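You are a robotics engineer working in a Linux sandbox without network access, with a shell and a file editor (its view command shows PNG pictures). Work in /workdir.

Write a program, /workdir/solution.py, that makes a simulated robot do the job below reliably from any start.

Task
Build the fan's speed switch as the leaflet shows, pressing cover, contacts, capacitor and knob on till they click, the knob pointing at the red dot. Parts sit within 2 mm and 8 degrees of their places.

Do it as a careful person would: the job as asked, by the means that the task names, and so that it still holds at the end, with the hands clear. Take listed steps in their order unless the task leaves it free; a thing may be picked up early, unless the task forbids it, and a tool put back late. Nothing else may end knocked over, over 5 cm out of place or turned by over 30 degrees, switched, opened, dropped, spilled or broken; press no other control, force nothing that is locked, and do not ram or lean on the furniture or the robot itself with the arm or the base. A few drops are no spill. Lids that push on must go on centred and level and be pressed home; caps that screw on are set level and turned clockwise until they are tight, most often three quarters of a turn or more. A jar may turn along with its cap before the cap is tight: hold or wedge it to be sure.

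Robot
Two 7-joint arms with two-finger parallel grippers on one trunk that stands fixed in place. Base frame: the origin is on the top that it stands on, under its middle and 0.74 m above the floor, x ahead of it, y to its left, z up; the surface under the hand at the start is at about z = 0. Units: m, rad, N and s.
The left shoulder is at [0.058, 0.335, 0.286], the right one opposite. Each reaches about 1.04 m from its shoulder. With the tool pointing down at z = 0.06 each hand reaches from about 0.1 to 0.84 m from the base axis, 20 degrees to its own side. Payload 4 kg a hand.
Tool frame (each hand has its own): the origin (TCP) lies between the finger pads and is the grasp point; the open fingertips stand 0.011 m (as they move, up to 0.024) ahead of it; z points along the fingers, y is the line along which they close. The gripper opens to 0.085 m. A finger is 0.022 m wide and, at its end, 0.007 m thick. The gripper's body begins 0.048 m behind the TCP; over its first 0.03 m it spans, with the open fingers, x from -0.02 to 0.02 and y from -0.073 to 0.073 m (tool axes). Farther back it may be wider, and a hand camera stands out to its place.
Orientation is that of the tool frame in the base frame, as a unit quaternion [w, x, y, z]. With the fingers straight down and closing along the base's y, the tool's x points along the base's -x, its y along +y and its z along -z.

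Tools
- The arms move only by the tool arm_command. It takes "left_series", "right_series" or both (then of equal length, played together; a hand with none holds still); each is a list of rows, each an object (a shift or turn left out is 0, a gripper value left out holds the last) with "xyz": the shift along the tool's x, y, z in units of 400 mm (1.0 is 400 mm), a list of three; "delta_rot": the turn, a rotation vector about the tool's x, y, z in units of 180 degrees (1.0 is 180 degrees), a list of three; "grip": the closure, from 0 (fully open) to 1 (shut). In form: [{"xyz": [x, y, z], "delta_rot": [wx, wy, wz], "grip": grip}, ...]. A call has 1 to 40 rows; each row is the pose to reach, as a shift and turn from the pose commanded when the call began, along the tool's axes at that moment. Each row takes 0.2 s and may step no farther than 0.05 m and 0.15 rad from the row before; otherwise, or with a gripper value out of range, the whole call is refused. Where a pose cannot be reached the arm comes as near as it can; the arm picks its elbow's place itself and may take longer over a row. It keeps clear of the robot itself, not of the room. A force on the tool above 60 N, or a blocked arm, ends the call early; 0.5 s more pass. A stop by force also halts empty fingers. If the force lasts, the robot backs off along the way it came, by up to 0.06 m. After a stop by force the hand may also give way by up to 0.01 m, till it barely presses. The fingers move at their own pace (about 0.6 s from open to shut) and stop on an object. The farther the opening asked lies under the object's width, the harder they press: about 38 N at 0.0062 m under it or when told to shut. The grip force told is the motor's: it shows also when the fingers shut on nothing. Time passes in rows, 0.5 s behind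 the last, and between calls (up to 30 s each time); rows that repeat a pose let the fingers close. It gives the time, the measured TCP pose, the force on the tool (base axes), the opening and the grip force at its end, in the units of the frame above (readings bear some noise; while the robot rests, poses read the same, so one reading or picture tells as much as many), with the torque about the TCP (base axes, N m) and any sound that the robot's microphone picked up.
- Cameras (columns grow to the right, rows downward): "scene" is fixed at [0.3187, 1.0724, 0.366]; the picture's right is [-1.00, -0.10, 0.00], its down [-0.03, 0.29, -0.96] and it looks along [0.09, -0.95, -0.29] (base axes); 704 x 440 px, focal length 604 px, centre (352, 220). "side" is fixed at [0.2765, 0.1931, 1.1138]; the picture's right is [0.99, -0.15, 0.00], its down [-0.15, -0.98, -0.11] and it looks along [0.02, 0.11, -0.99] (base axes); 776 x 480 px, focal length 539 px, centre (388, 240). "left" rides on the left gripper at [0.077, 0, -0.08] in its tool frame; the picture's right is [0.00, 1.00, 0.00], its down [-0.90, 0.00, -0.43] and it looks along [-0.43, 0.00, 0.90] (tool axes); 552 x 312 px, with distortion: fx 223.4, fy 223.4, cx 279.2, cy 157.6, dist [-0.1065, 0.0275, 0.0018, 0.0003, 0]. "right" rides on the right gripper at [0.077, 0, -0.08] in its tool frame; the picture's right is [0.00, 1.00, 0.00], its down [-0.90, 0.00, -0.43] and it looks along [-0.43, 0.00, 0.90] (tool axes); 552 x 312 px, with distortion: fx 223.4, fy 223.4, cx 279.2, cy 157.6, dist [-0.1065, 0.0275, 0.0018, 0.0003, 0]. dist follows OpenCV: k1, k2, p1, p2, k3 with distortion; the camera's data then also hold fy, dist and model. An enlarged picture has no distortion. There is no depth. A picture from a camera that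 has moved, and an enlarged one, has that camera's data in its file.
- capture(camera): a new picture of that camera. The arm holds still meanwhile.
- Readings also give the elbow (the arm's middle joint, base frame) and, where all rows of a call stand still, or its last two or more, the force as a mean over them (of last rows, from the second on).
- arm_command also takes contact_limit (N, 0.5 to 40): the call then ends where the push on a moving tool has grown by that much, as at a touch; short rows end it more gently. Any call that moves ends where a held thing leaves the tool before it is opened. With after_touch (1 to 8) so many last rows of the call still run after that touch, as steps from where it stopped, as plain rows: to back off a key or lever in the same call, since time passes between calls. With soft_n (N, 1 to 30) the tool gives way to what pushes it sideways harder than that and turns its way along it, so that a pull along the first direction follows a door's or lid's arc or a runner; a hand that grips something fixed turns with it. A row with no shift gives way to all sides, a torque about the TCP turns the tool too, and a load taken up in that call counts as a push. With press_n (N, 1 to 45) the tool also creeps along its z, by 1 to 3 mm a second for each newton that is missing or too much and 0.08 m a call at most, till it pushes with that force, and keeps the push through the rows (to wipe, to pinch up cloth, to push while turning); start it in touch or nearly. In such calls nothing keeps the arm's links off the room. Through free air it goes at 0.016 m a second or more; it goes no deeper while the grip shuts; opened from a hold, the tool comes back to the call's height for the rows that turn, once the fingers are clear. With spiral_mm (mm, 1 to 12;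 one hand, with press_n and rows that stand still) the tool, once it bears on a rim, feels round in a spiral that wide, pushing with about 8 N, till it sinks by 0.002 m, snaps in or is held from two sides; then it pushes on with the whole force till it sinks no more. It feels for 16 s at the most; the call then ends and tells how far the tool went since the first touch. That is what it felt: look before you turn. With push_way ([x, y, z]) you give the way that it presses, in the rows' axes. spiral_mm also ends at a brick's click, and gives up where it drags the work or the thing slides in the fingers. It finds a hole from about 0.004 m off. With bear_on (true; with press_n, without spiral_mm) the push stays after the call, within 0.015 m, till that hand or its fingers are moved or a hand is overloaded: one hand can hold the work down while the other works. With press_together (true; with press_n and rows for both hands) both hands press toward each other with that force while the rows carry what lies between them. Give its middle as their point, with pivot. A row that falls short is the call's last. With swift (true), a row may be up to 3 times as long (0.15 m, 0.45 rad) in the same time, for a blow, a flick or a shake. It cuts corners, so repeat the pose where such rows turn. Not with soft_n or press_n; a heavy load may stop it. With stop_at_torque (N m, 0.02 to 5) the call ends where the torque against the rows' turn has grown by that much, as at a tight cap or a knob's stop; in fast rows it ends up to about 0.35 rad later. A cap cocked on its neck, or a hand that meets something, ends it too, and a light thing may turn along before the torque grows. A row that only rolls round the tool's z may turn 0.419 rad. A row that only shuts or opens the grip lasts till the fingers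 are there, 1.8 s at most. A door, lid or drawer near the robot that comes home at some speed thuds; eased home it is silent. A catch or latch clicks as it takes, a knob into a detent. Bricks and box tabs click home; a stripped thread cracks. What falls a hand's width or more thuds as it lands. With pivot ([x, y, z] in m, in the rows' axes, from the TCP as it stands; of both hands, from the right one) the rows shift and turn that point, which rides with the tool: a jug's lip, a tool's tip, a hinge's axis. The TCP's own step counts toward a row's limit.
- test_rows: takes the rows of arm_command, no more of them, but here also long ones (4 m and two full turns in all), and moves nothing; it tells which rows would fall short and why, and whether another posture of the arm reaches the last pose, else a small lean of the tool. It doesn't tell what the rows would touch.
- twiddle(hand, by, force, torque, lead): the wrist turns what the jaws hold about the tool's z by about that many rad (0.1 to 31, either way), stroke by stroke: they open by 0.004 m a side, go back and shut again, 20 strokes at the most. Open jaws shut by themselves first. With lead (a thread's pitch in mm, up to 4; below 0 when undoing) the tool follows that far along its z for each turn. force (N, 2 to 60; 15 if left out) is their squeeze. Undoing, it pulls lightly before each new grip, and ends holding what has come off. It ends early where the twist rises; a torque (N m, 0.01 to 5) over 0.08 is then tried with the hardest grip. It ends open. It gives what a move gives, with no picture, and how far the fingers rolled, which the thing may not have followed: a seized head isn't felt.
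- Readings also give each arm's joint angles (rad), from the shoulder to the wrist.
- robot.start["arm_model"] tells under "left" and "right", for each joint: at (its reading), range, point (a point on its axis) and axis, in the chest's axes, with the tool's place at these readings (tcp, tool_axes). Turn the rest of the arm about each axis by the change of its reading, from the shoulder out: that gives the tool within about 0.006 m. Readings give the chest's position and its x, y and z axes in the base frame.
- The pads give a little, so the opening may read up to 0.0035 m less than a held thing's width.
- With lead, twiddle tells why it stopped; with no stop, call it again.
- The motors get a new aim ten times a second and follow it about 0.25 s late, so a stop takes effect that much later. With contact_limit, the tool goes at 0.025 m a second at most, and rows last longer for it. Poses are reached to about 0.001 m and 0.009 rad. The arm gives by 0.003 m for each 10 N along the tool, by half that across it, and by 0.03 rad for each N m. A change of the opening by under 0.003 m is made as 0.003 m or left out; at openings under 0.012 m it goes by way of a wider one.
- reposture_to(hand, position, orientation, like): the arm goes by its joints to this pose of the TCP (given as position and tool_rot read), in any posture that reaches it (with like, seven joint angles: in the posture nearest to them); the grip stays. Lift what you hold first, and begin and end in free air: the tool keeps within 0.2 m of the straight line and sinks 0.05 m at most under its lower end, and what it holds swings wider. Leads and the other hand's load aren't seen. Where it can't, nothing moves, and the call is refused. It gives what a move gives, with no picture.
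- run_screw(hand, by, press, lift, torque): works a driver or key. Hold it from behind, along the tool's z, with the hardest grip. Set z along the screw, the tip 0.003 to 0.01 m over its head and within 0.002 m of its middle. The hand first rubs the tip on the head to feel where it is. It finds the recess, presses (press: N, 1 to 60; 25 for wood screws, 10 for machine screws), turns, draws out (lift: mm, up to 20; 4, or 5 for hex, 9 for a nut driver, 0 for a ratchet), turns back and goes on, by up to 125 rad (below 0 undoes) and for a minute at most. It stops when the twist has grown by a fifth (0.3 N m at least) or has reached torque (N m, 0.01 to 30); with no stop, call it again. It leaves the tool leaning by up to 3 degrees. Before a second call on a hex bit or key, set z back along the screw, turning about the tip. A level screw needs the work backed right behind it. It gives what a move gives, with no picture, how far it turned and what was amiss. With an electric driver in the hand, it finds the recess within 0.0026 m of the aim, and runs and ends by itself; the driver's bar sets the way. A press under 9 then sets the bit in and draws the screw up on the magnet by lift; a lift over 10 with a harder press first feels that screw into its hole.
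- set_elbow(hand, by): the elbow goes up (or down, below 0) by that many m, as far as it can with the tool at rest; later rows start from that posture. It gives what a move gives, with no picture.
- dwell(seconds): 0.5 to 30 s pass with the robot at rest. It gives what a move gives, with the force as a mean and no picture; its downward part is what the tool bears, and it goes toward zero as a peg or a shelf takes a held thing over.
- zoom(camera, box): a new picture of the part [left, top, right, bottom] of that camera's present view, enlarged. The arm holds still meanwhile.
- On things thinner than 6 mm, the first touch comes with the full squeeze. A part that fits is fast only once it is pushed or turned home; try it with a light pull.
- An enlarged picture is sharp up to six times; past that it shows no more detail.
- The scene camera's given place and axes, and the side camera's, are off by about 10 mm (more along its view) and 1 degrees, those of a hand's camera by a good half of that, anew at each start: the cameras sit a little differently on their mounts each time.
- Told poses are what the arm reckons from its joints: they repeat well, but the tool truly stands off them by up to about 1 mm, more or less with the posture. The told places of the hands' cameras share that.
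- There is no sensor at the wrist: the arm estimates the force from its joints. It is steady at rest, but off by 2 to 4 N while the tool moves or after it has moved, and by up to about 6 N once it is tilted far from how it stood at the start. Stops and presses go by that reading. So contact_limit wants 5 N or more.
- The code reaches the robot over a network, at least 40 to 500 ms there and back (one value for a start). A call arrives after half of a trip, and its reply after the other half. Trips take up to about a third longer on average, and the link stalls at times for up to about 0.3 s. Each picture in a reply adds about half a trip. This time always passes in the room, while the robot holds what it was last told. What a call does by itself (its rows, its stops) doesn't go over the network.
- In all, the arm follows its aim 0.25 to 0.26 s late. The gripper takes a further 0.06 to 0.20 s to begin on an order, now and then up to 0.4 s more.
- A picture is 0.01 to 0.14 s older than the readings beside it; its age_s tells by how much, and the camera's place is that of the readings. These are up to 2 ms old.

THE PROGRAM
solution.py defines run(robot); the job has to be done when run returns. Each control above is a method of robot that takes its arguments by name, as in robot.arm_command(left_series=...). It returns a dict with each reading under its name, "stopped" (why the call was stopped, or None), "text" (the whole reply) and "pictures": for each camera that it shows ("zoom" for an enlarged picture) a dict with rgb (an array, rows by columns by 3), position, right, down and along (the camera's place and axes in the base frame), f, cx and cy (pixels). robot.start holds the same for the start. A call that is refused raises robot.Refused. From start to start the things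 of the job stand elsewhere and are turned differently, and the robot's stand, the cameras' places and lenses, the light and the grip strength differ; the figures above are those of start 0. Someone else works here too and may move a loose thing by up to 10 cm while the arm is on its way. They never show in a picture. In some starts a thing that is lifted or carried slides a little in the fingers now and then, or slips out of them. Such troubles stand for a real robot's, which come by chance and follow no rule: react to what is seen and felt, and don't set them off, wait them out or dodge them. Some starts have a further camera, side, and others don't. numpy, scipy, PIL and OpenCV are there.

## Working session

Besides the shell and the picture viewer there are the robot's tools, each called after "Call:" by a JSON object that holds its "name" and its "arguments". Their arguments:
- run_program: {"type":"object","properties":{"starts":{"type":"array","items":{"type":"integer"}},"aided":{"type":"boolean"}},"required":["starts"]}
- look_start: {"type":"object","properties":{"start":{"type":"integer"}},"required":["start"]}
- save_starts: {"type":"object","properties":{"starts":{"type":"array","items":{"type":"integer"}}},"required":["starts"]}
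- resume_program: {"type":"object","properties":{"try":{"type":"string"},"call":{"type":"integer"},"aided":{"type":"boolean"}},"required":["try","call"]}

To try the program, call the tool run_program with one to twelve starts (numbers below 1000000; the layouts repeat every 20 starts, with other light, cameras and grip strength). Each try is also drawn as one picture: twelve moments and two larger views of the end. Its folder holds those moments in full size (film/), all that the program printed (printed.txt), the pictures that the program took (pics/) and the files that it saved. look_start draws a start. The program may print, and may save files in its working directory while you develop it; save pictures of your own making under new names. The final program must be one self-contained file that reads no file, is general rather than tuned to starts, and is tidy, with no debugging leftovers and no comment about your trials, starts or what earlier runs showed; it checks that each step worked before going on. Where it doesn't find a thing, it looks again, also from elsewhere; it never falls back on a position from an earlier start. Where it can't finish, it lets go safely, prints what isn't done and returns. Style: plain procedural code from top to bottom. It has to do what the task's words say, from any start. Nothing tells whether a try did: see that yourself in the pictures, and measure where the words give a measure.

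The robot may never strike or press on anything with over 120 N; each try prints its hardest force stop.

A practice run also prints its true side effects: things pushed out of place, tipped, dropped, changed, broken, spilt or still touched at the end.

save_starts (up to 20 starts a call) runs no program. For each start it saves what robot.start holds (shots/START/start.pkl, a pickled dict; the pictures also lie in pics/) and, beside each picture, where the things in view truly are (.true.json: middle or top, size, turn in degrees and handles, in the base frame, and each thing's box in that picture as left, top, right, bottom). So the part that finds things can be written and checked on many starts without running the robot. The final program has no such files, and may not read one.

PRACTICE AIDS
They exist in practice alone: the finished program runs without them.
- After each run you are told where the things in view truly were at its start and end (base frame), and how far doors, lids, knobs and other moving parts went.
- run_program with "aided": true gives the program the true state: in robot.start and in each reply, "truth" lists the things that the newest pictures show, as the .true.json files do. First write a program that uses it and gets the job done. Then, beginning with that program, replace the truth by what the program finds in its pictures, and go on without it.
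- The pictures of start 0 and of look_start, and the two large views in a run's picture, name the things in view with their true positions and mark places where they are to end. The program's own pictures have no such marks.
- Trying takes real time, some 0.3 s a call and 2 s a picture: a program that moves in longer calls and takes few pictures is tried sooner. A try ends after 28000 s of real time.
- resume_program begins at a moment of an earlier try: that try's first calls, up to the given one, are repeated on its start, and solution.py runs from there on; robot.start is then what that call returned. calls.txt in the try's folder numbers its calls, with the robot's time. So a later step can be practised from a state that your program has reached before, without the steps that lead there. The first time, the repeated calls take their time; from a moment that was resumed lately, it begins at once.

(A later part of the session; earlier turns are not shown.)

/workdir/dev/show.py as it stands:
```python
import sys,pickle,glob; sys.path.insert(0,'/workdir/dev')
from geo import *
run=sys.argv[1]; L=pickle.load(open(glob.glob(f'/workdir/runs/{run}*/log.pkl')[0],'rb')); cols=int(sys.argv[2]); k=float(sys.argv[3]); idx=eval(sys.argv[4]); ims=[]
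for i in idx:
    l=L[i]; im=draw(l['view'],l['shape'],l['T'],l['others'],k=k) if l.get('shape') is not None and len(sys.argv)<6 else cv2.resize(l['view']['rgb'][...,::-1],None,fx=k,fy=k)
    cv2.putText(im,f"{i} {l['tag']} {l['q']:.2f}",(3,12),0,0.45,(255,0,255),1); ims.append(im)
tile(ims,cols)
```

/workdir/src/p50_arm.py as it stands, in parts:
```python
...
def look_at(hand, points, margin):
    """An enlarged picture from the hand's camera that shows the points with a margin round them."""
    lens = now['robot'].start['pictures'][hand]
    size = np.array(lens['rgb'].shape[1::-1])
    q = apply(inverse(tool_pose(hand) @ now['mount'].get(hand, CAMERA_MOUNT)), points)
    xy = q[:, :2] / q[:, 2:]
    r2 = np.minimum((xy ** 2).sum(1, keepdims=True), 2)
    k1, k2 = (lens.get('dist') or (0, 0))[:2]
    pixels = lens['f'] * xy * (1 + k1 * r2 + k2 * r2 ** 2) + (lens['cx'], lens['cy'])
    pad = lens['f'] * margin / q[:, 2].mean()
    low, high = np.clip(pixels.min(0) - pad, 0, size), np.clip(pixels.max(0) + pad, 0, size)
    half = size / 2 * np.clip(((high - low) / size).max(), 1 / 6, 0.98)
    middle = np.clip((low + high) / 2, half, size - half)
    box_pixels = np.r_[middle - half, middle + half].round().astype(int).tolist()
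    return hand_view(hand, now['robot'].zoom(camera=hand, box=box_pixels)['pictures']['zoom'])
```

```bash
cd /workdir; sed -i "s/k1, k2 = (lens.get('dist') or (0, 0))\[:2\]/k1, k2 = lens.get('dist', (0, 0))[:2]/" src/p50_arm.py; cat > dev/b1.sh <<'E'
#!/bin/bash
cd /workdir; cat src/p10_base.py src/p20_mesh.py src/p30_parts.py src/p40_fit.py src/p45_search.py src/p50_arm.py dev/stage1.py > solution.py; echo "PRE=${1:-[]}" >> solution.py
E
chmod +x dev/b1.sh; dev/b1.sh; cat dev/geo.py; cat dev/mont.py
```

```text
"""parametric shapes for measuring"""
import numpy as np
exec(open('/workdir/src/p10_base.py').read()); exec(open('/workdir/src/p20_mesh.py').read()); exec(open('/workdir/src/p40_fit.py').read())
def socket(w,d,x,y,z,h,wall,lead,leadz):
    return solid(oblong(w+2*wall,d+2*wall,z,x=x,y=y),oblong(w+2*wall,d+2*wall,z+h,x=x,y=y),oblong(w+2*lead,d+2*lead,z+h,x=x,y=y),oblong(w,d,z+h-leadz,x=x,y=y),oblong(w,d,z,x=x,y=y))
def foot(g):
    z=g['z']; P=[]
    for i in (-1.5,-.5,.5,1.5):
        x=i*g['pitch']; y=g['py']
        P.append(solid(oblong(g['pw'],g['pd'],z,x=x,y=y),oblong(g['pw'],g['pd'],g['ph']-g['pcz'],x=x,y=y),oblong(g['pw']-2*g['pc'],g['pd']-2*g['pc'],g['ph'],x=x,y=y)))
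    P.append(socket(g['cw'],g['cd'],g['cx'],g['cy'],z,g['ch'],g['cwall'],g['cl'],g['clz']))
    for i in (-1,0,1): P.append(socket(g['sw'],g['sd'],g['sx']+i*g['sp'],g['sy'],z,g['sh'],g['swall'],g['sl'],g['slz']))
    P.append(socket(g['kw'],g['kd'],g['kx'],g['ky'],z,g['kh'],g['kwall'],g['sl'],g['slz']))
    P.append(solid(circle(g['nr'],z,g['nx'],g['ny'],16),circle(g['nr'],g['nh']-1.2,g['nx'],g['ny'],16),circle(g['nr']-1.2,g['nh'],g['nx'],g['ny'],16)))
    P.append(marking(circle(g['dr'],z,g['dx'],g['dy'],16)))
    for k in range(12):
        if k!=9: P.append(marking(oblong(g['tl'],g['tw'],z,x=g['tr'])@turn((0,0,k*np.pi/6)).T+(g['nx'],g['ny'],0)))
    return joined(*P)
FOOT=dict(z=28,pitch=26,py=-45,pw=4.5,pd=8,ph=50,pc=1,pcz=1.2,cw=105,cd=11,cx=0,cy=-21,ch=4,cwall=2,cl=1.2,clz=1.2,sw=13,sd=15,sx=13,sp=26,sy=10,sh=6,swall=2,sl=1.2,slz=1.2,kw=39,kd=21,kx=-57,ky=48,kh=6,kwall=2.5,nr=3,nx=57,ny=52,nh=40,dr=3,dx=57,dy=29,tl=4,tw=.8,tr=23)
def draw(view,shape,T,others=(),k=1,img=None,col=(0,255,255)):
    if img is None: img=cv2.resize(view['rgb'][...,::-1],None,fx=k,fy=k,interpolation=cv2.INTER_CUBIC)
    pts=edge_points(view,shape,T,others,600)
    for u in project(view,apply(T,pts['at']))[0]:
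        cv2.circle(img,tuple(np.round(((u+.5)*k-.5)*16).astype(int)),10,col,-1,cv2.LINE_AA,4)
    return img
def told(c):
    R=np.stack([c['right'],c['down'],c['along']],1); U,_,V=np.linalg.svd(R); return pose(c['position'],U@V)
def tile(ims,cols,name='/workdir/dev/m.png'):
    h=max(i.shape[0] for i in ims); w=max(i.shape[1] for i in ims)
    ims=[np.pad(i,((0,h-i.shape[0]),(0,w-i.shape[1]),(0,0))) for i in ims]
    while len(ims)%cols: ims.append(np.zeros_like(ims[0]))
    cv2.imwrite(name,np.vstack([np.hstack(ims[i:i+cols]) for i in range(0,len(ims),cols)]))
def fitgeo(build,g,views,Ts,fixed=(),sig=1.0,reaches=(5,4,3,3,2,2,2,1.5,1.5,1.5),spread=(3e-3,3e-3,3e-3,.01,.01,.05),others=None,gs={}):
    """joint fit of the dimensions and of one pose per view"""
    g=dict(g); g0=dict(g); keys=[k for k in g if k not in fixed]; Ts=list(Ts); T0=list(Ts); n=len(keys); V=len(views)
    for reach in reaches:
        sh=build(g); D=[]
        for k in keys:
            h=dict(g); h[k]+=1e-3; D.append((build(h)['edges']-sh['edges'])/1e-3)
        D=np.array(D); rows=[];offs=[];ws=[]
        for i,v in enumerate(views):
            pts=edge_points(v,sh,Ts[i],others[i] if others else (),900)
            if len(pts['at'])<5: continue
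            px,nr=image_edges(v,pts,Ts[i]); o,s=match_edges(v,px,nr,reach); J=edge_rates(v,pts,Ts[i],nr)
            d=D[:,pts['edge'],0]*(1-pts['share'][:,None])+D[:,pts['edge'],1]*pts['share'][:,None]
            A=np.zeros((len(o),n+6*V)); A[:,:n]=(d*J[None,:,:3]).sum(2).T; A[:,n+6*i:n+6*i+6]=J
            rows.append(A); offs.append(o); ws.append(s*pts['weight'])
        A=np.vstack(rows); o=np.concatenate(offs); w0=np.concatenate(ws)
        F=np.r_[[1/gs.get(k,sig)**2 for k in keys],np.tile(1/np.square(spread),V)]
        e=np.r_[[g[k]-g0[k] for k in keys],np.concatenate([difference(a,b) for a,b in zip(T0,Ts)])]; x=np.zeros(n+6*V)
        for _ in range(5):
            w=w0/(1+((o-A@x)/(.5*reach))**2)**2*.3; H=(A.T*w)@A+np.diag(F); x=np.linalg.solve(H,(A.T*w)@o-F*e)
        for j,k in enumerate(keys): g[k]+=x[j]
        Ts=[nudged(T,x[n+6*i:n+6*i+6]) for i,T in enumerate(Ts)]
    sd=np.sqrt(np.diag(np.linalg.inv(H)))
    print(' '.join(f'{k}={g[k]:.2f}({sd[j]:.2f})' for j,k in enumerate(keys)),'| inliers',round(float((w0*(abs(o-A@x)<1)).sum()/len(w0)),2))
    return g,Ts
def key(g,mark='red'):
    s=g['s']; t=g['t']; w=g['w']; d=g['d']; r=g['r']; e=g['e']
    P=[solid(oblong(g['fw'],g['fd'],0,g['fr']),oblong(g['fw'],g['fd'],g['fh'],g['fr'])),
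       solid(oblong(g['bw'],g['bd'],g['fh'],r),oblong(w,d,t-e,r,slope=s),oblong(w-.27*e,d-.27*e,t-e/2,r-.13*e,slope=s),oblong(w-e,d-e,t-.13*e,r-e/2,slope=s),oblong(w-2*e,d-2*e,t,r-e*.9,slope=s),sharp=.7)]
    def dot(rad,y):
        c=circle(rad,t,0,y,16); c[:,2]+=s*c[:,1]; return marking(c)
    if mark=='red': P+=[dot(g['ro'],0),dot(g['ri'],0)]
    else: P+=[dot(g['dr'],(i-(mark-1)/2)*g['dp']) for i in range(mark)]
    return joined(*P)
KEY=dict(fw=20,fd=29,fr=3,fh=3,bw=16,bd=24,w=15.5,d=23,r=4,t=24,s=0.08,e=2,ro=3.3,ri=2.3,dr=1.8,dp=5)
def cover(g):
    P=[solid(oblong(g['w'],g['d'],0,g['r']),oblong(g['w'],g['d'],g['h'],g['r']))]
    return joined(*P,*[marking(oblong(g['ww'],g['wd'],g['h'],g['wr'],x=g['wx']+g['p']*i,y=g['wy'])) for i in (-1.5,-.5,.5,1.5)])
COVER=dict(w=120,d=57,r=3,h=20,ww=17,wd=25,wr=4,wx=0,wy=-9,p=26)
def contact(g):
    c=g['c']; return joined(solid(oblong(g['w'],g['d'],0),oblong(g['w'],g['d'],g['h']-c),oblong(g['w']-2*c,g['d']-2*c,g['h'])),*[box(g['tw'],g['td'],g['h'],g['th'],y=s*g['ty']) for s in (-1,1)])
CONTACT=dict(w=12,d=14,h=16,c=.5,tw=6.3,td=1.2,th=24,ty=3.3)
def cap(g):
    c=g['c']; return solid(oblong(g['w'],g['d'],0),oblong(g['w'],g['d'],g['h']-c),oblong(g['w']-2*c,g['d']-2*c,g['h']))
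CAP=dict(w=38,d=20,h=29,c=.6)
def knob(g):
    return joined(solid(circle(g['r0'],0),circle(g['r1'],g['h']-g['cz']),circle(g['r1']-g['c'],g['h']),sharp=.5),marking(oblong(g['pw'],g['pl'],g['h'],y=g['py'])))
KNOB=dict(r0=15.7,r1=15,h=19,cz=1.5,c=1.5,pw=2.4,pl=11.5,py=-7)
def spring(g):
    return solid(circle(g['ro'],g['b']),circle(g['ro'],g['t']),circle(g['ri'],g['t']),circle(g['ri'],g['b']))
SPRING=dict(ro=6,ri=4.8,b=.8,t=12)
def bar(g):
    return joined(box(g['w'],g['d'],0,g['bh']),box(g['w'],g['wd'],g['bh'],g['wh'],y=g['wy']),*[box(g['tw'],g['td'],g['wh'],g['h'],x=g['tx']+26*i,y=g['ty']) for i in (-1.5,-.5,.5,1.5)])
BAR=dict(w=104,d=10,bh=2,wd=2.4,wh=11,wy=0,tw=12,td=2.4,h=16,tx=0,ty=0)
def coarse(view,shape,T,r=3e-3,st=.4e-3,ya=(0,)):
    best=None
    for a in ya:
        for dx in np.arange(-r,r+1e-9,1e-3):
            for dy in np.arange(-r,r+1e-9,1e-3):
                U=nudged(T,np.array([dx,dy,0,0,0,a])); pts=edge_points(view,shape,U,(),150); px,nr=image_edges(view,pts,U); o,s=match_edges(view,px,nr,4); q=(s*pts['weight']*np.exp(-o**2/18)).sum()/pts['weight'].sum()
                if best is None or q>best[0]: best=(q,U)
    return best[1]
import sys, cv2, numpy as np
# usage: mont.py out cols width files...
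out,cols,w=sys.argv[1],int(sys.argv[2]),int(sys.argv[3])
ims=[]
for f in sys.argv[4:]:
    im=cv2.imread(f); im=cv2.resize(im,(w,int(im.shape[0]*w/im.shape[1])),interpolation=cv2.INTER_AREA if w<im.shape[1] else cv2.INTER_CUBIC)
    cv2.putText(im,f.split('/')[-1][:-4],(3,12),0,0.45,(0,255,255),1); ims.append(im)
h=max(i.shape[0] for i in ims)
ims=[np.pad(i,((0,h-i.shape[0]),(0,0),(0,0))) for i in ims]
while len(ims)%cols: ims.append(np.zeros_like(ims[0]))
cv2.imwrite(out,np.vstack([np.hstack(ims[i:i+cols]) for i in range(0,len(ims),cols)]))
```

Call:
{"name": "run_program", "arguments": {"starts": [0], "aided": true}}

```text
start 0: the program ran to its end; ended at 430 s after 334 calls; force stops 1, the hardest at 60 N; side effects: none; picture: runs/008_start0/film.png
truly, at the start (base frame, m): weighted fan foot middle [0.346, 0.22, 0.025], turned -131.0 degrees; key spring middle [0.536, 0.464, 0.011], turned -118.0 degrees; red switch key middle [0.549, 0.357, 0.017], turned -118.0 degrees; key spring middle [0.515, 0.426, 0.011], turned -118.0 degrees; white switch key middle [0.59, 0.435, 0.017], turned -118.0 degrees; key spring middle [0.494, 0.387, 0.011], turned -118.0 degrees; yellow switch key middle [0.528, 0.319, 0.017], turned -118.0 degrees; key spring middle [0.473, 0.348, 0.011], turned -118.0 degrees; blue switch key middle [0.57, 0.396, 0.017], turned -118.0 degrees; latch bar middle [0.622, 0.343, 0.012], turned -118.0 degrees; contact block middle [0.211, 0.115, 0.016], turned -135.0 degrees; contact block middle [0.172, 0.076, 0.016], turned -135.0 degrees; contact block middle [0.132, 0.036, 0.016], turned -135.0 degrees; switch cover middle [0.265, -0.018, 0.014], turned -135.0 degrees; capacitor middle [0.243, 0.067, 0.019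], turned -135.0 degrees; timer knob middle [0.18, 0.005, 0.013], turned -135.0 degrees
truly, at the end (base frame, m): weighted fan foot middle [0.346, 0.22, 0.025], turned -131.0 degrees; key spring middle [0.337, 0.278, 0.031], turned -136.0 degrees; red switch key middle [0.338, 0.278, 0.05], turned -131.0 degrees; key spring middle [0.321, 0.258, 0.031], turned -143.0 degrees; white switch key middle [0.321, 0.258, 0.05], turned -131.0 degrees; key spring middle [0.304, 0.238, 0.031], turned -131.0 degrees; yellow switch key middle [0.304, 0.239, 0.05], turned -131.0 degrees; key spring middle [0.287, 0.219, 0.031], turned -131.0 degrees; blue switch key middle [0.287, 0.219, 0.05], turned -131.0 degrees; latch bar middle [0.331, 0.233, 0.032], turned -131.0 degrees; contact block middle [0.364, 0.222, 0.037], turned -130.0 degrees; contact block middle [0.347, 0.203, 0.037], turned -131.0 degrees; contact block middle [0.329, 0.183, 0.037], turned -131.0 degrees; switch cover middle [0.319, 0.244, 0.034], turned -131.0 degrees; capacitor middle [0.42, 0.23, 0.039], turned -131.0 degrees; timer knob middle [0.348, 0.142, 0.034], turned -129.0 degrees
```

```bash
cd /workdir; cut -c1-330 runs/008_start0/trace.txt | grep -v "None \[\] t" | head -150
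```

```text
===== 0 latch bar
  locate#0 latch bar tray q 0.77 d [ 2.   0.3 -0.  -0.  -0.  -5.3]
  locate#1 latch bar between q 0.79 d [-1.2  0.3 -0.   0.  -0.   4. ]
  locate#2 latch bar held q 0.85 d [-0.2 -0.  -0.6 -0.3  0.8  0.2]
   H [ 0.19  0.01 -0.56  0.33  0.84  0.19]
  locate#3 foot q 0.88 d [-0.4 -0.1  0.  -0.3 -0.9  0.4]
   lateral now [ 0.85 -0.26  9.17 -0.38 -4.64 -2.05]
  locate#4 latch bar held q 0.86 d [-0.2  0.1 -0.4 -0.3  1.1  0.4]
   H [ 0.33  0.16 -0.94  0.67  1.9   0.58]
  locate#5 foot q 0.86 d [ 0.1  0.1 -0.1 -0.2 -0.7  0. ]
   lateral now [ 0.58  0.06  6.33 -0.65 -3.41 -1.44]
   height [-0.4  0.1 -0.7 -0.5 -2.6 -2.6]
   TRUTH [('weighted fan foot', [0.346, 0.22, 0.025], [0.0, 0.05], -131.0, 0), ('latch bar', [0.331, 0.233, 0.032], [0.024, 0.04], -131.0, 0)] goal [0.3305 0.2329 0.0239]
  locate#7 latch bar placed q 0.82 d [ 0.8 -0.2  0.8 -1.5 -2.2  0.3]
===== 1 spring
  locate#8 spring tray q 0.60 d [ 0.2 -0.3  0.   0.   0.   0. ]
  locate#9 spring between q 0.60 d [ 1.  -0.4  0.1  0.   0.   0. ]
  locate#10 spring held q 0.68 d [-1.5 -0.  -0.8  0.3 -2.   0. ]
   H [ 1.52 -0.04 -0.79 -0.27 -2.    0.  ]
  locate#11 foot q 0.84 d [ 0.1 -0.   0.2 -0.1 -0.2  0.2]
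   lateral now [-1.32 -0.84 29.61 -0.57 -2.6   3.45]
  locate#12 spring held q 0.69 d [-0.5  0.  -0.6 -0.2 -2.3  0. ]
   H [ 2.06 -0.   -1.37 -0.06 -4.33  0.02]
  locate#13 foot q 0.86 d [ 0.1 -0.  -0.1 -0.1 -0.2 -0.3]
   lateral now [ 0.21 -0.49 27.61 -0.61 -4.76  3.56]
   height [-0.9  0.  -0.6  4.4  0.3 -1.3]
   TRUTH [('weighted fan foot', [0.346, 0.22, 0.025], [0.0, 0.05], -131.0, 0), ('key spring', [0.338, 0.278, 0.031], [0.024, 0.037], -136.0, 0)] goal [0.3375 0.278  0.024 ]
  locate#15 spring placed q 0.69 d [ 0.4  0.1 -0.5  1.4 -0.6 -0.5]
===== 2 spring
  locate#16 spring tray q 0.63 d [ 0.8  0.1 -0.  -0.   0.  -0. ]
  locate#17 spring between q 0.60 d [-0.3 -0.2 -0.1 -0.  -0.  -0. ]
  locate#18 spring held q 0.69 d [-0.8 -0.1 -0.8 -0.1 -7.1  0. ]
   H [ 0.99 -0.07 -0.82  0.1  -7.13  0.  ]
  locate#19 foot q 0.87 d [-0.   0.  -0.1 -0.3 -0.5 -0.2]
   lateral now [ 0.29 -0.36 29.9  -2.09 -5.47  4.  ]
  locate#20 spring held q 0.62 d [-0.2 -0.  -0.2  0.  -3.3 -0. ]
   H [  1.3   -0.1   -1.03   0.06 -10.41  -0.01]
  locate#21 foot q 0.88 d [-0.1 -0.3 -0.1 -0.2 -0.4  0. ]
   lateral now [-0.09 -0.17 27.75  1.1  -5.14 -1.25]
  send 16 None {'contact_limit': 10} goal [319.4 257.   52.4] err [ 0.2  0.2 25. ] F [0.3, -0.8, 1.6] open 0.0122 37.8 stopped in row 6 (left hand): the force on the tool changed by as much as was asked; the commanded pose now lies on the row's line, as far along as the tool got ["stopped in row 6 (left hand): the force on the t
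   height [-0.2  0.1 23.9  2.4 -5.  -3. ]
   TRUTH [('weighted fan foot', [0.346, 0.22, 0.025], [0.0, 0.05], -131.0, 0), ('key spring', [0.338, 0.278, 0.031], [0.024, 0.037], -136.0, 0), ('key spring', [0.321, 0.258, 0.031], [0.024, 0.037], -143.0, 0)] goal [0.3205 0.2585 0.0238]
  locate#23 spring placed q 0.79 d [-0.5  1.  -1.7  5.6 -3.1  0.3]
===== 3 spring
  locate#24 spring tray q 0.62 d [ 0.7 -0.2 -0.  -0.   0.   0. ]
  locate#25 spring between q 0.60 d [ 0.9 -0.4  0.   0.   0.   0. ]
  locate#26 spring held q 0.70 d [-0.9 -0.1  0.   0.2 -4.4  0. ]
   H [ 1.05 -0.12  0.   -0.21 -4.44  0.01]
  locate#27 foot q 0.88 d [-0.2  0.3  0.1 -0.2 -0.5  0.4]
   lateral now [-0.57 -0.31 31.33 -0.8  -1.22  3.49]
  locate#28 spring held q 0.70 d [-0.8  0.1 -0.9 -0.1 -4.8 -0. ]
   H [ 1.96 -0.05 -0.93 -0.14 -9.2  -0.  ]
  locate#29 foot q 0.88 d [ 0.2 -0.1 -0.  -0.2 -0.4 -0.1]
   lateral now [-0.25  0.31 27.34 -0.81 -5.84  3.78]
   height [-0.8 -0.  -0.1  3.4  2.5  1.3]
   TRUTH [('weighted fan foot', [0.346, 0.22, 0.025], [0.0, 0.05], -131.0, 0), ('key spring', [0.338, 0.278, 0.031], [0.024, 0.037], -136.0, 0), ('key spring', [0.321, 0.258, 0.031], [0.024, 0.037], -143.0, 0), ('key spring', [0.304, 0.238, 0.031], [0.024, 0.037], -131.0, 0)] goal [0.3037 0.2385 0.0239]
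  locate#31 spring placed q 0.60 d [-0.3  0.6 -0.5  6.2  0.6  0.6]
===== 4 spring
  locate#32 spring tray q 0.63 d [ 0.2 -0.1 -0.1 -0.   0.   0. ]
  locate#33 spring between q 0.62 d [ 0.2  0.  -0.   0.   0.   0. ]
  locate#34 spring held q 0.69 d [-0.9 -0.  -0.8  0.  -4.4  0. ]
   H [ 1.02 -0.05 -0.83 -0.   -4.39  0.  ]
  locate#35 foot q 0.83 d [-0.2  0.   0.  -0.2 -0.5  0.5]
   lateral now [-0.07  0.24 30.52  0.21 -3.2   0.52]
  locate#36 spring held q 0.56 d [ 1.2 -0.1  0.5  0.  -1.3  0. ]
   H [-0.12 -0.11 -0.29 -0.01 -5.72  0.01]
  locate#37 foot q 0.83 d [-0.1 -0.3  0.  -0.2 -0.4  0.1]
   lateral now [ 1.71 -0.02 28.64  0.14 -4.52  0.4 ]
   height [ 0.1  0.7 -0.2  0.9 -3.9  0.7]
   TRUTH [('weighted fan foot', [0.346, 0.22, 0.025], [0.0, 0.05], -131.0, 0), ('key spring', [0.338, 0.278, 0.031], [0.024, 0.037], -136.0, 0), ('key spring', [0.321, 0.258, 0.031], [0.024, 0.037], -143.0, 0), ('key spring', [0.304, 0.238, 0.031], [0.024, 0.037], -131.0, 0), ('key spring', [0.288, 0.219, 0.031], [0.024, 0.037],
  locate#39 spring placed q 0.68 d [-0.4  1.  -1.2  3.4  0.3 -0.5]
===== 5 red key
  locate#40 red key tray q 0.88 d [ 0.4 -0.8  0.1  0.  -0.2 -5.2]
  locate#41 red key between q 0.83 d [ 0.1  0.   0.2 -0.  -0.2 -0. ]
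  locate#42 red key held q 0.83 d [-0.1  0.  -0.5  0.2 -6.9 -0.1]
   H [ 0.31  0.01 -0.52 -0.21 -6.86 -0.13]
  locate#43 foot q 0.82 d [ 0.5  0.5  0.  -0.1 -0.2 -0.4]
   lateral now [ 0.86 -0.29 17.15  2.39 -5.86  1.27]
  locate#44 red key held q 0.83 d [-0.   0.  -0.1 -0.1 -3.2 -0.3]
   H [  0.47   0.02  -0.66  -0.15 -10.06  -0.42]
  locate#45 foot q 0.83 d [ 0.  -0.1  0.  -0.1 -0.5 -0.5]
   lateral now [ 0.34  0.08 14.71 -3.12 -2.61  1.31]
   height [-0.4  0.  -0.3  2.4  4.3  1.2]
   TRUTH [('weighted fan foot', [0.346, 0.22, 0.025], [0.0, 0.05], -131.0, 0), ('red switch key', [0.338, 0.278, 0.05], [0.037, 0.062], -131.0, 0)] goal [0.3375 0.2778 0.0369]
  locate#47 red key placed q 0.87 d [ 0.2  0.2  0.2  0.3 -4.4 -1.4]
===== 6 white key
  locate#48 white key tray q 0.74 d [ 0.6  0.1  0.2 -0.  -0.2 -5.5]
  locate#49 white key between q 0.79 d [-0.   0.1  0.2 -0.  -0.1 -0.2]
  locate#50 white key held q 0.76 d [ 0.  -0.  -0.4 -1.1 -5.5 -0.8]
   H [ 0.17  0.01 -0.4   1.11 -5.48 -0.85]
  locate#51 foot q 0.84 d [-0.3 -0.3  0.1 -0.  -0.5  0.3]
   lateral now [ 0.63  0.45 17.93 -0.62 -4.37 -2.6 ]
  locate#52 white key held q 0.79 d [-0.  -0.  -0.1 -1.  -4.8 -0.6]
   H [  0.35   0.04  -0.5    2.15 -10.3   -1.48]
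  locate#53 foot q 0.86 d [ 0.2  0.2  0.   0.1 -0.4  0.3]
   lateral now [ 0.4  -0.22 15.26 -1.89 -9.52 -3.44]
   height [-0.4  0.1  0.   3.  -3.9  4. ]
   TRUTH [('weighted fan foot', [0.346, 0.22, 0.025], [0.0, 0.05], -131.0, 0), ('white switch key', [0.321, 0.258, 0.05], [0.037, 0.062], -130.0, 0)] goal [0.3205 0.2581 0.037 ]
  locate#55 white key placed q 0.76 d [ 0.4  0.2  0.8 -0.6 -1.4  3.4]
===== 7 yellow key
  locate#56 yellow key tray q 0.83 d [ 1.1 -0.3  0.1 -0.  -0.1 -5. ]
  locate#57 yellow key between q 0.74 d [-0.3  0.2 -0.2 -0.   0.   0.9]
  locate#58 yellow key held q 0.74 d [-0.1  0.  -0.2  0.1  1.3  0.7]
   H [ 0.02  0.03 -0.24 -0.11  1.32  0.68]
  locate#59 foot q 0.87 d [-0.3  0.  -0.  -0.3 -0.7 -0.3]
   lateral now [ 0.39 -0.45 17.87 -2.41 -0.3   4.95]
  locate#60 yellow key held q 0.78 d [ 0.3 -0.   0.4  0.1 -6.3  0.4]
   H [-0.02 -0.01  0.17 -0.21 -5.02  1.07]
  locate#61 foot q 0.87 d [ 0.  -0.2 -0.2 -0.2 -0.6  0. ]
   lateral now [ 0.42  0.25 15.58 -0.63 -5.92 -3.38]
   height [-0.   0.   0.7 -1.6 -4.2 -4.8]
   TRUTH [('weighted fan foot', [0.346, 0.22, 0.025], [0.0, 0.05], -131.0, 0), ('yellow switch key', [0.304, 0.239, 0.05], [0.037, 0.062], -131.0, 0)] goal [0.3037 0.2387 0.0368]
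  locate#63 yellow key placed q 0.83 d [ 0.7  0.3  0.3 -0.3 -6.8 -0.2]
===== 8 blue key
  locate#64 blue key tray q 0.85 d [ 1.  -0.7  0.2  0.  -0.2 -4.6]
  locate#65 blue key between q 0.74 d [-0.2  0.2 -0.1 -0.1  0.   1.4]
  locate#66 blue key held q 0.82 d [ 0.2  0.  -0.  -0.3 -9.4 -0.5]
   H [ 0.1   0.01 -0.    0.28 -9.41 -0.45]
  locate#67 foot q 0.84 d [-0.1  0.2 -0.1  0.1 -0.3 -0.5]
   lateral now [  1.    -0.23  17.25   2.1  -14.03  -0.59]
  locate#68 blue key held q 0.84 d [-0.   0.  -0.1 -0.2 -3.6 -0.5]
   H [  0.24   0.02  -0.1    0.48 -12.96  -0.91]
  locate#69 foot q 0.83 d [-0.1 -0.   0.   0.2 -0.4  0.5]
   lateral now [ 0.31  0.12 14.69  1.59 -4.84 -1.69]
   height [-0.2 -0.1  0.3  6.2  1.6 -1.6]
   TRUTH [('weighted fan foot', [0.346, 0.22, 0.025], [0.0, 0.05], -131.0, 0), ('blue switch key', [0.288, 0.219, 0.05], [0.037, 0.062], -131.0, 0)] goal [0.287  0.219  0.0368]
  locate#71 blue key placed q 0.84 d [ 0.3  0.2  0.3  1.2 -6.8 -1.5]
===== 9 cover
  locate#72 cover tray q 0.91 d [ 0.2 -0.3 -0.2 -0.  -0.1  2.2]
  locate#73 cover between q 0.91 d [-0.3  0.1 -0.4  0.  -0.2 -0.1]
  locate#74 cover held q 0.91 d [ 0.3 -0.  -0.5  0.  -0.2 -1.7]
   H [-0.26 -0.03 -0.54 -0.03 -0.17 -1.72]
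  locate#75 foot q 0.83 d [ 0.1 -0.1  0.  -0.2 -0.2  0.5]
   lateral now [ 0.61  0.06 42.47 -1.07 -0.07  0.64]
  locate#76 cover held q 0.91 d [ 0.  -0.   0.   0.1 -0.2 -0.9]
   H [-0.3  -0.04 -0.52 -0.15 -0.32 -2.63]
  locate#77 foot q 0.86 d [ 0.1 -0.2 -0.1 -0.2 -0.3 -0.4]
   lateral now [-0.11 -0.4  39.83 -1.21 -0.63  0.09]
   height [-0.2  0.1  1.5 -0.7 -2.1 -1.5]
   height [-0.6  0.7  1.4 -0.7 -2.1 -1.5] False
  send 6 None {'press_n': 30} goal [318.9 243.2  54.6] err [-0.5  0.5 -1.2] F [0.6, 2.0, 28.1] open 0.0573 37.6 None ['heard: snap'] t 267.8
   height [-0.7 -0.   0.2  0.2 -0.3 -1.5] False
   height [-0.7  0.1 -0.3  1.8  3.3 -1.5] False
   TRUTH [('weighted fan foot', [0.346, 0.22, 0.025], [0.0, 0.05], -131.0, 0), ('switch cover', [0.319, 0.244, 0.034], [0.024, 0.044], -131.0, 0)] goal [0.3181 0.2434 0.0238]
  locate#79 cover placed q 0.93 d [ 0.1  0.4  0.   0.6 -0.7  1.1]
===== 10 contact
  locate#80 contact tray q 0.82 d [-0.1 -0.  -0.  -0.1  0.1  2.8]
  locate#81 contact between q 0.80 d [ 0.1 -0.1  0.  -0.   0.1  1. ]
  locate#82 contact held q 0.63 d [ 0.1 -0.8 -0.6  1.7  0.6  0.5]
   H [ 0.81 -0.15 -0.59 -0.57 -1.67  0.47]
```

View /workdir/runs/008_start0/film.png

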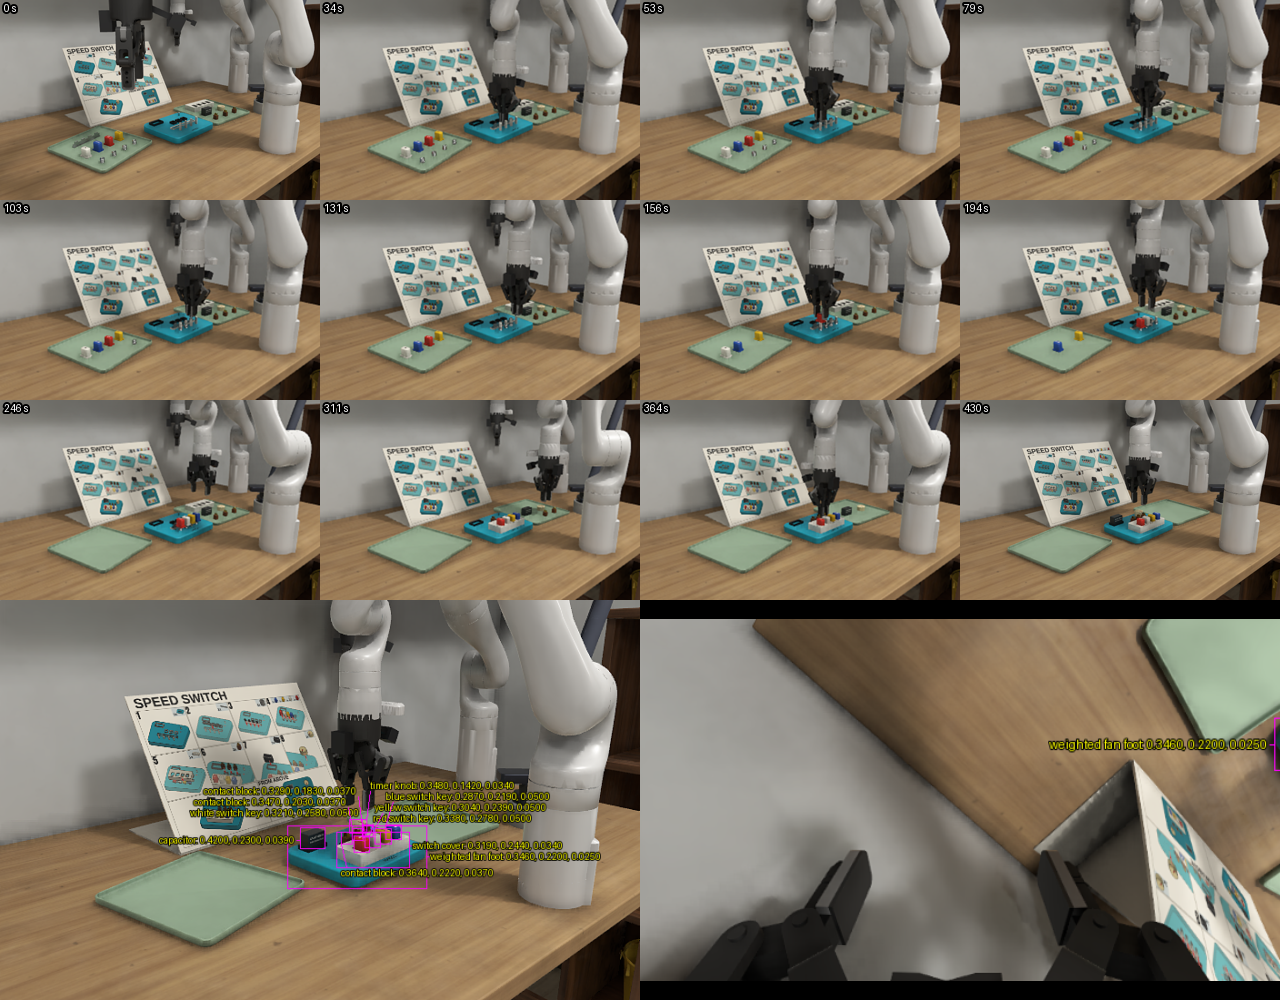

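```bash
cd /workdir; sed -n '/===== 9/,$p' runs/008_start0/trace.txt | sed 's/TRUTH.*\(contact\|capac\|knob\|cover\)/TRUTH ..\1/' | cut -c1-260 | grep -v "^  locate" | awk '/press_n|contact_limit|=====|height|TRUTH|stopped|heard/'; grep -n "stopped" runs/008_start0/trace.txt | cut -c1-500
```

```text
===== 9 cover
  send 6 None {'contact_limit': 10} goal [264.6 -18.   33.4] err [-0.  -0.  -0.8] F [0.7, -0.3, 2.4] open 0.0691 0.0 None [] t 249.5
  send 22 None {'contact_limit': 10} goal [318.  243.2  52.2] err [0.2 0.1 2.5] F [1.7, 0.0, 8.7] open 0.0573 37.7 None [] t 264.0
   height [-0.2  0.1  1.5 -0.7 -2.1 -1.5]
  send 6 None {'press_n': 20} goal [318.  243.2  52.2] err [0.9 0.  2.4] F [0.7, 0.6, 19.8] open 0.0573 38.2 None [] t 265.9
   height [-0.6  0.7  1.4 -0.7 -2.1 -1.5] False
  send 6 None {'press_n': 30} goal [318.9 243.2  54.6] err [-0.5  0.5 -1.2] F [0.6, 2.0, 28.1] open 0.0573 37.6 None ['heard: snap'] t 267.8
   height [-0.7 -0.   0.2  0.2 -0.3 -1.5] False
  send 6 None {'press_n': 40} goal [318.4 243.7  53.4] err [ 0.  -0.1 -0.5] F [-0.9, 3.0, 38.3] open 0.0573 37.7 None [] t 269.7
   height [-0.7  0.1 -0.3  1.8  3.3 -1.5] False
   TRUTH ..cover', [0.319, 0.244, 0.034], [0.024, 0.044], -131.0, 0)] goal [0.3181 0.2434 0.0238]
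===== 10 contact
  send 7 None {'contact_limit': 10} goal [211.1 115.1  38.7] err [ 0.2 -0.  -0.1] F [1.1, 0.6, 1.5] open 0.024 0.1 None [] t 284.3
  send 6 None {'contact_limit': 10} goal [363.8 221.   57.7] err [0.1 0.2 6.3] F [0.1, -0.1, 1.2] open 0.0122 37.8 stopped in row 5 (left hand): the force on the tool changed by as much as was asked; the commanded pose now lies on the row's line, as far along 
   height [-0.1 -0.1  5.3  0.8 -2.2 -1.4]
  send 6 None {'press_n': 20} goal [363.9 221.2  64. ] err [ 0.1  0.2 -0.2] F [-3.1, 2.3, 19.2] open 0.0122 38.0 None [] t 297.5
   height [-0.3 -0.   5.   3.4 -3.3  0.5] False
  send 6 None {'press_n': 30} goal [364.  221.4  63.8] err [ 0.1  0.  -0.6] F [-5.4, 4.5, 30.0] open 0.0122 37.8 None [] t 299.4
   height [-0.4 -0.1  4.5  0.8 -2.1  0.5] False
  send 6 None {'press_n': 40} goal [364.1 221.4  63.2] err [ 0.4 -0.6 -3.4] F [-5.4, 3.6, 38.5] open 0.0122 38.6 None [] t 301.4
   height [-0.3  0.8  1.   6.5 -0.1  0.5] False
   TRUTH ..contact block', [0.363, 0.222, 0.037], [0.025, 0.049], -132.0, 0)] goal [0.3628 0.2218 0.0238]
===== 11 contact
  send 7 None {'contact_limit': 10} goal [171.4  75.4  38.7] err [ 0.2 -0.2  0.1] F [1.3, 0.2, 2.0] open 0.024 0.1 None [] t 314.8
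  send 6 None {'contact_limit': 10} goal [346.3 201.8  57.4] err [ 0.4 -0.4  6.4] F [1.4, -0.5, 1.9] open 0.0122 37.5 stopped in row 5 (left hand): the force on the tool changed by as much as was asked; the commanded pose now lies on the row's line, as far alo
   height [-0.   0.5  5.4 -1.8  1.1 -3.3]
  send 6 None {'press_n': 20} goal [346.7 201.4  63.8] err [ 0.   0.  -0.1] F [-1.6, 0.8, 20.5] open 0.0122 37.5 None [] t 327.6
   height [ 0.   0.6  5.3  0.8 -0.  -2.6] False
  send 6 None {'press_n': 30} goal [346.7 201.4  63.7] err [ 0.   0.1 -0.1] F [-3.5, 1.2, 30.9] open 0.0122 38.0 None [] t 329.5
   height [-0.   0.6  5.2  3.3 -1.2 -2.6] False
  send 6 None {'press_n': 40} goal [346.7 201.5  63.6] err [ 0.5 -0.5 -3.6] F [-3.5, 2.5, 39.8] open 0.0122 38.1 None [] t 331.5
   height [-0.   1.4  1.6  7.1  0.2 -2.6] False
   TRUTH ..contact block', [0.347, 0.203, 0.037], [0.025, 0.049], -131.0, 0)] goal [0.3459 0.2022 0.0239]
===== 12 contact
  send 6 None {'contact_limit': 10} goal [131.8  36.   38.7] err [ 0.6 -0.6 -1.1] F [1.0, 0.3, 0.4] open 0.024 0.1 None [] t 344.8
  send 6 None {'contact_limit': 10} goal [330.1 181.6  56.6] err [ 0.  -0.7  6.7] F [1.1, 0.1, 3.2] open 0.0122 38.5 stopped in row 5 (left hand): the force on the tool changed by as much as was asked; the commanded pose now lies on the row's line, as far alon
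   height [0.4 0.6 5.7 3.2 3.3 0.7]
  send 6 None {'press_n': 20} goal [330.1 180.9  63.3] err [-0.1  0.1 -0.1] F [-1.4, 1.9, 19.7] open 0.0122 37.4 None [] t 358.1
   height [0.4 0.5 5.6 5.1 4.  2.5] False
  send 6 None {'press_n': 30} goal [330.  181.   63.2] err [0.  0.1 0. ] F [-3.0, 3.3, 30.4] open 0.0122 38.2 None [] t 360.1
   height [0.4 0.4 5.6 5.8 2.1 2.5] False
  send 6 None {'press_n': 40} goal [330.  181.1  63.2] err [ 0.6  0.  -2.6] F [-4.4, 4.0, 38.4] open 0.0122 38.2 None [] t 362.0
   height [-0.   1.   3.   7.7  2.8  2.5] False
   TRUTH ..contact block', [0.329, 0.183, 0.037], [0.025, 0.049], -131.0, 0)] goal [0.3293 0.1824 0.0239]
===== 13 capacitor
  send 7 None {'contact_limit': 10} goal [242.3  66.7  41.5] err [-0.6  0.2  0.4] F [1.5, -0.8, 2.6] open 0.0317 0.0 None [] t 376.5
  send 7 None {'contact_limit': 10} goal [419.3 229.   61.1] err [0.4 0.2 5.3] F [1.4, 0.2, -0.6] open 0.0198 37.7 stopped in row 7 (left hand): the force on the tool changed by as much as was asked; the commanded pose now lies on the row's line, as far along 
   height [-0.6  0.1  4.3 -0.6  3.7 -1.1]
  send 6 None {'press_n': 20} goal [419.7 229.2  66.4] err [ 0.1  0.2 -4.3] F [-2.6, 1.0, 18.2] open 0.0198 38.1 None ['heard: snap'] t 390.0
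   height [-0.7  0.1  0.  -1.4  1.9 -1.1] False
  send 6 None {'press_n': 30} goal [419.8 229.4  62.1] err [0. 0. 0.] F [-5.5, 1.9, 29.9] open 0.0198 37.0 None [] t 391.9
   height [-0.7  0.1  0.  -1.4  1.9 -1.1] False
  send 6 None {'press_n': 40} goal [419.8 229.4  62.1] err [0. 0. 0.] F [-7.6, 2.6, 39.3] open 0.0198 37.9 None [] t 393.9
   height [-0.8  0.2  0.   1.2  2.8 -3. ] False
   TRUTH ..capacitor', [0.42, 0.23, 0.039], [0.024, 0.053], -131.0, 0)] goal [0.42   0.2299 0.0242]
===== 14 knob
  send 6 None {'contact_limit': 10} goal [179.6   4.3  32.8] err [ 0.4 -0.4 -0.4] F [2.0, 0.0, 2.9] open 0.0435 0.1 None [] t 407.7
  send 9 None {'contact_limit': 10} goal [346.7 141.4  51.9] err [ 0.3 -0.2  2.6] F [0.7, -0.1, 9.2] open 0.032 37.4 None [] t 420.0
   height [-0.1  0.5  1.6  3.4  4.3  1.4]
  send 6 None {'press_n': 20} goal [346.7 141.4  51.9] err [0.3 0.2 1.6] F [-1.2, 1.2, 17.9] open 0.032 38.0 None ['heard: snap'] t 421.9
   height [-0.4  0.2  0.6  1.6  5.1  1.4] False
  send 6 None {'press_n': 30} goal [347.  141.6  53.5] err [ 0.  -0.2 -1. ] F [-2.8, 2.2, 29.1] open 0.032 38.4 None [] t 423.8
   height [-0.3  0.3 -0.4  3.4  4.3  1.4] False
  send 6 None {'press_n': 40} goal [347.  141.4  52.5] err [-0.3  0.1 -4.7] F [1.6, 0.2, 1.8] open 0.032 38.6 stopped in row 5 (left hand): the force on the tool passed its limit at 60 N (the readings are from after the stop); the commanded pose is now the mea
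   height [-0.1  0.  -5.1  2.5  2.5  1.4] False
   TRUTH ..knob', [0.348, 0.142, 0.034], [0.025, 0.044], -129.0, 0)] goal [0.3475 0.1423 0.0236]
70:  send 16 None {'contact_limit': 10} goal [319.4 257.   52.4] err [ 0.2  0.2 25. ] F [0.3, -0.8, 1.6] open 0.0122 37.8 stopped in row 6 (left hand): the force on the tool changed by as much as was asked; the commanded pose now lies on the row's line, as far along as the tool got ["stopped in row 6 (left hand): the force on the tool changed by as much as was asked; the commanded pose now lies on the row's line, as far along as the tool got"] t 84.7
276:  send 6 None {'contact_limit': 10} goal [363.8 221.   57.7] err [0.1 0.2 6.3] F [0.1, -0.1, 1.2] open 0.0122 37.8 stopped in row 5 (left hand): the force on the tool changed by as much as was asked; the commanded pose now lies on the row's line, as far along as the tool got ["stopped in row 5 (left hand): the force on the tool changed by as much as was asked; the commanded pose now lies on the row's line, as far along as the tool got"] t 295.6
307:  send 6 None {'contact_limit': 10} goal [346.3 201.8  57.4] err [ 0.4 -0.4  6.4] F [1.4, -0.5, 1.9] open 0.0122 37.5 stopped in row 5 (left hand): the force on the tool changed by as much as was asked; the commanded pose now lies on the row's line, as far along as the tool got ["stopped in row 5 (left hand): the force on the tool changed by as much as was asked; the commanded pose now lies on the row's line, as far along as the tool got"] t 325.7
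338:  send 6 None {'contact_limit': 10} goal [330.1 181.6  56.6] err [ 0.  -0.7  6.7] F [1.1, 0.1, 3.2] open 0.0122 38.5 stopped in row 5 (left hand): the force on the tool changed by as much as was asked; the commanded pose now lies on the row's line, as far along as the tool got ["stopped in row 5 (left hand): the force on the tool changed by as much as was asked; the commanded pose now lies on the row's line, as far along as the tool got"] t 356.2
369:  send 7 None {'contact_limit': 10} goal [419.3 229.   61.1] err [0.4 0.2 5.3] F [1.4, 0.2, -0.6] open 0.0198 37.7 stopped in row 7 (left hand): the force on the tool changed by as much as was asked; the commanded pose now lies on the row's line, as far along as the tool got ["stopped in row 7 (left hand): the force on the tool changed by as much as was asked; the commanded pose now lies on the row's line, as far along as the tool got"] t 388.1
406:  send 6 None {'press_n': 40} goal [347.  141.4  52.5] err [-0.3  0.1 -4.7] F [1.6, 0.2, 1.8] open 0.032 38.6 stopped in row 5 (left hand): the force on the tool passed its limit at 60 N (the readings are from after the stop); the commanded pose is now the measured one ['stops so far: 1, the hardest at 60 N', 'stopped in row 5 (left hand): the force on the tool passed its limit at 60 N (the readings are from after the stop); the commanded pose is now the measured one'] t 425.4
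```

```bash
cd /workdir; sed -n '/===== 10/,/===== 11/p' runs/008_start0/trace.txt | cut -c1-200; python dev/show.py 008 2 1.15 "[81,84,86,87,94,95]"
```

```text
===== 10 contact
  send 5 None {} goal [317.5 243.4  85.4] err [ 0.4 -0.2 -0.6] F [0.1, -0.6, 1.3] open 0.0634 0.1 None [] t 276.4
  send 16 0.024 {} goal [211.  115.   88.7] err [0.9 0.1 0.7] F [0.1, 0.3, 0.5] open 0.024 0.1 None [] t 280.7
  locate#80 contact tray q 0.82 d [-0.1 -0.  -0.  -0.1  0.1  2.8]
  send 2 None {} goal [211.1 115.1  63.7] err [ 0.2 -0.1  0. ] F [0.9, 0.2, 0.6] open 0.024 0.0 None [] t 282.2
  send 7 None {'contact_limit': 10} goal [211.1 115.1  38.7] err [ 0.2 -0.  -0.1] F [1.1, 0.6, 1.5] open 0.024 0.1 None [] t 284.3
  locate#81 contact between q 0.80 d [ 0.1 -0.1  0.  -0.   0.1  1. ]
  send 3 0 {} goal [211.1 115.1  38.7] err [ 0.3 -0.2  0. ] F [1.3, 0.6, 1.5] open 0.0122 37.9 None [] t 286.4
  send 14 None {} goal [363.4 221.8  70.2] err [-0.2  0.6 -0.1] F [0.0, -0.9, 1.3] open 0.0122 37.8 None [] t 289.9
  locate#82 contact held q 0.63 d [ 0.1 -0.8 -0.6  1.7  0.6  0.5]
   H [ 0.81 -0.15 -0.59 -0.57 -1.67  0.47]
  locate#83 foot q 0.89 d [ 0.2  0.3  0.1  0.3  0.1 -0.6]
   lateral now [ 0.09 -0.99 11.51  4.99  0.95  4.58]
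  send 2 None {} goal [364.2 221.   67.8] err [ 0.4 -0.2 -0.2] F [-0.1, -0.2, 1.4] open 0.0122 38.1 None [] t 291.9
  locate#84 contact held q 0.66 d [-0.1  0.1  0.1  2.2  0.5  0.7]
   H [ 0.81 -0.04 -0.53 -1.11 -3.89  1.21]
  locate#85 foot q 0.88 d [ 0.1 -0.2 -0.   0.3  0.1 -0. ]
   lateral now [0.48 0.74 8.6  7.03 1.12 5.36]
  send 2 None {} goal [363.8 221.   67.2] err [ 0.1 -0.5 -0.6] F [-0.2, -0.7, 1.8] open 0.0122 37.8 None [] t 293.8
  send 6 None {'contact_limit': 10} goal [363.8 221.   57.7] err [0.1 0.2 6.3] F [0.1, -0.1, 1.2] open 0.0122 37.8 stopped in row 5 (left hand): the force on the tool changed by as much as was asked; 
   height [-0.1 -0.1  5.3  0.8 -2.2 -1.4]
  send 6 None {'press_n': 20} goal [363.9 221.2  64. ] err [ 0.1  0.2 -0.2] F [-3.1, 2.3, 19.2] open 0.0122 38.0 None [] t 297.5
   height [-0.3 -0.   5.   3.4 -3.3  0.5] False
  send 6 None {'press_n': 30} goal [364.  221.4  63.8] err [ 0.1  0.  -0.6] F [-5.4, 4.5, 30.0] open 0.0122 37.8 None [] t 299.4
   height [-0.4 -0.1  4.5  0.8 -2.1  0.5] False
  send 6 None {'press_n': 40} goal [364.1 221.4  63.2] err [ 0.4 -0.6 -3.4] F [-5.4, 3.6, 38.5] open 0.0122 38.6 None [] t 301.4
   height [-0.3  0.8  1.   6.5 -0.1  0.5] False
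  send 3 0.015 {} goal [364.5 220.8  59.8] err [ 0.   0.  -0.1] F [-0.7, 0.3, 1.8] open 0.0147 0.1 None [] t 303.7
  send 6 None {} goal [364.5 220.8 104.8] err [ -0.7   0.  -13.9] F [0.1, -0.6, 0.7] open 0.0147 0.1 None [] t 305.6
   TRUTH [('weighted fan foot', [0.346, 0.22, 0.025], [0.0, 0.05], -131.0, 0), ('contact block', [0.363, 0.222, 0.037], [0.025, 0.049], -132.0, 0)] goal [0.3628 0.2218 0.0238]
  locate#87 contact placed q 0.82 d [  0.    0.1   2.2  -4.3   0.3 -10.1]
===== 11 contact
```

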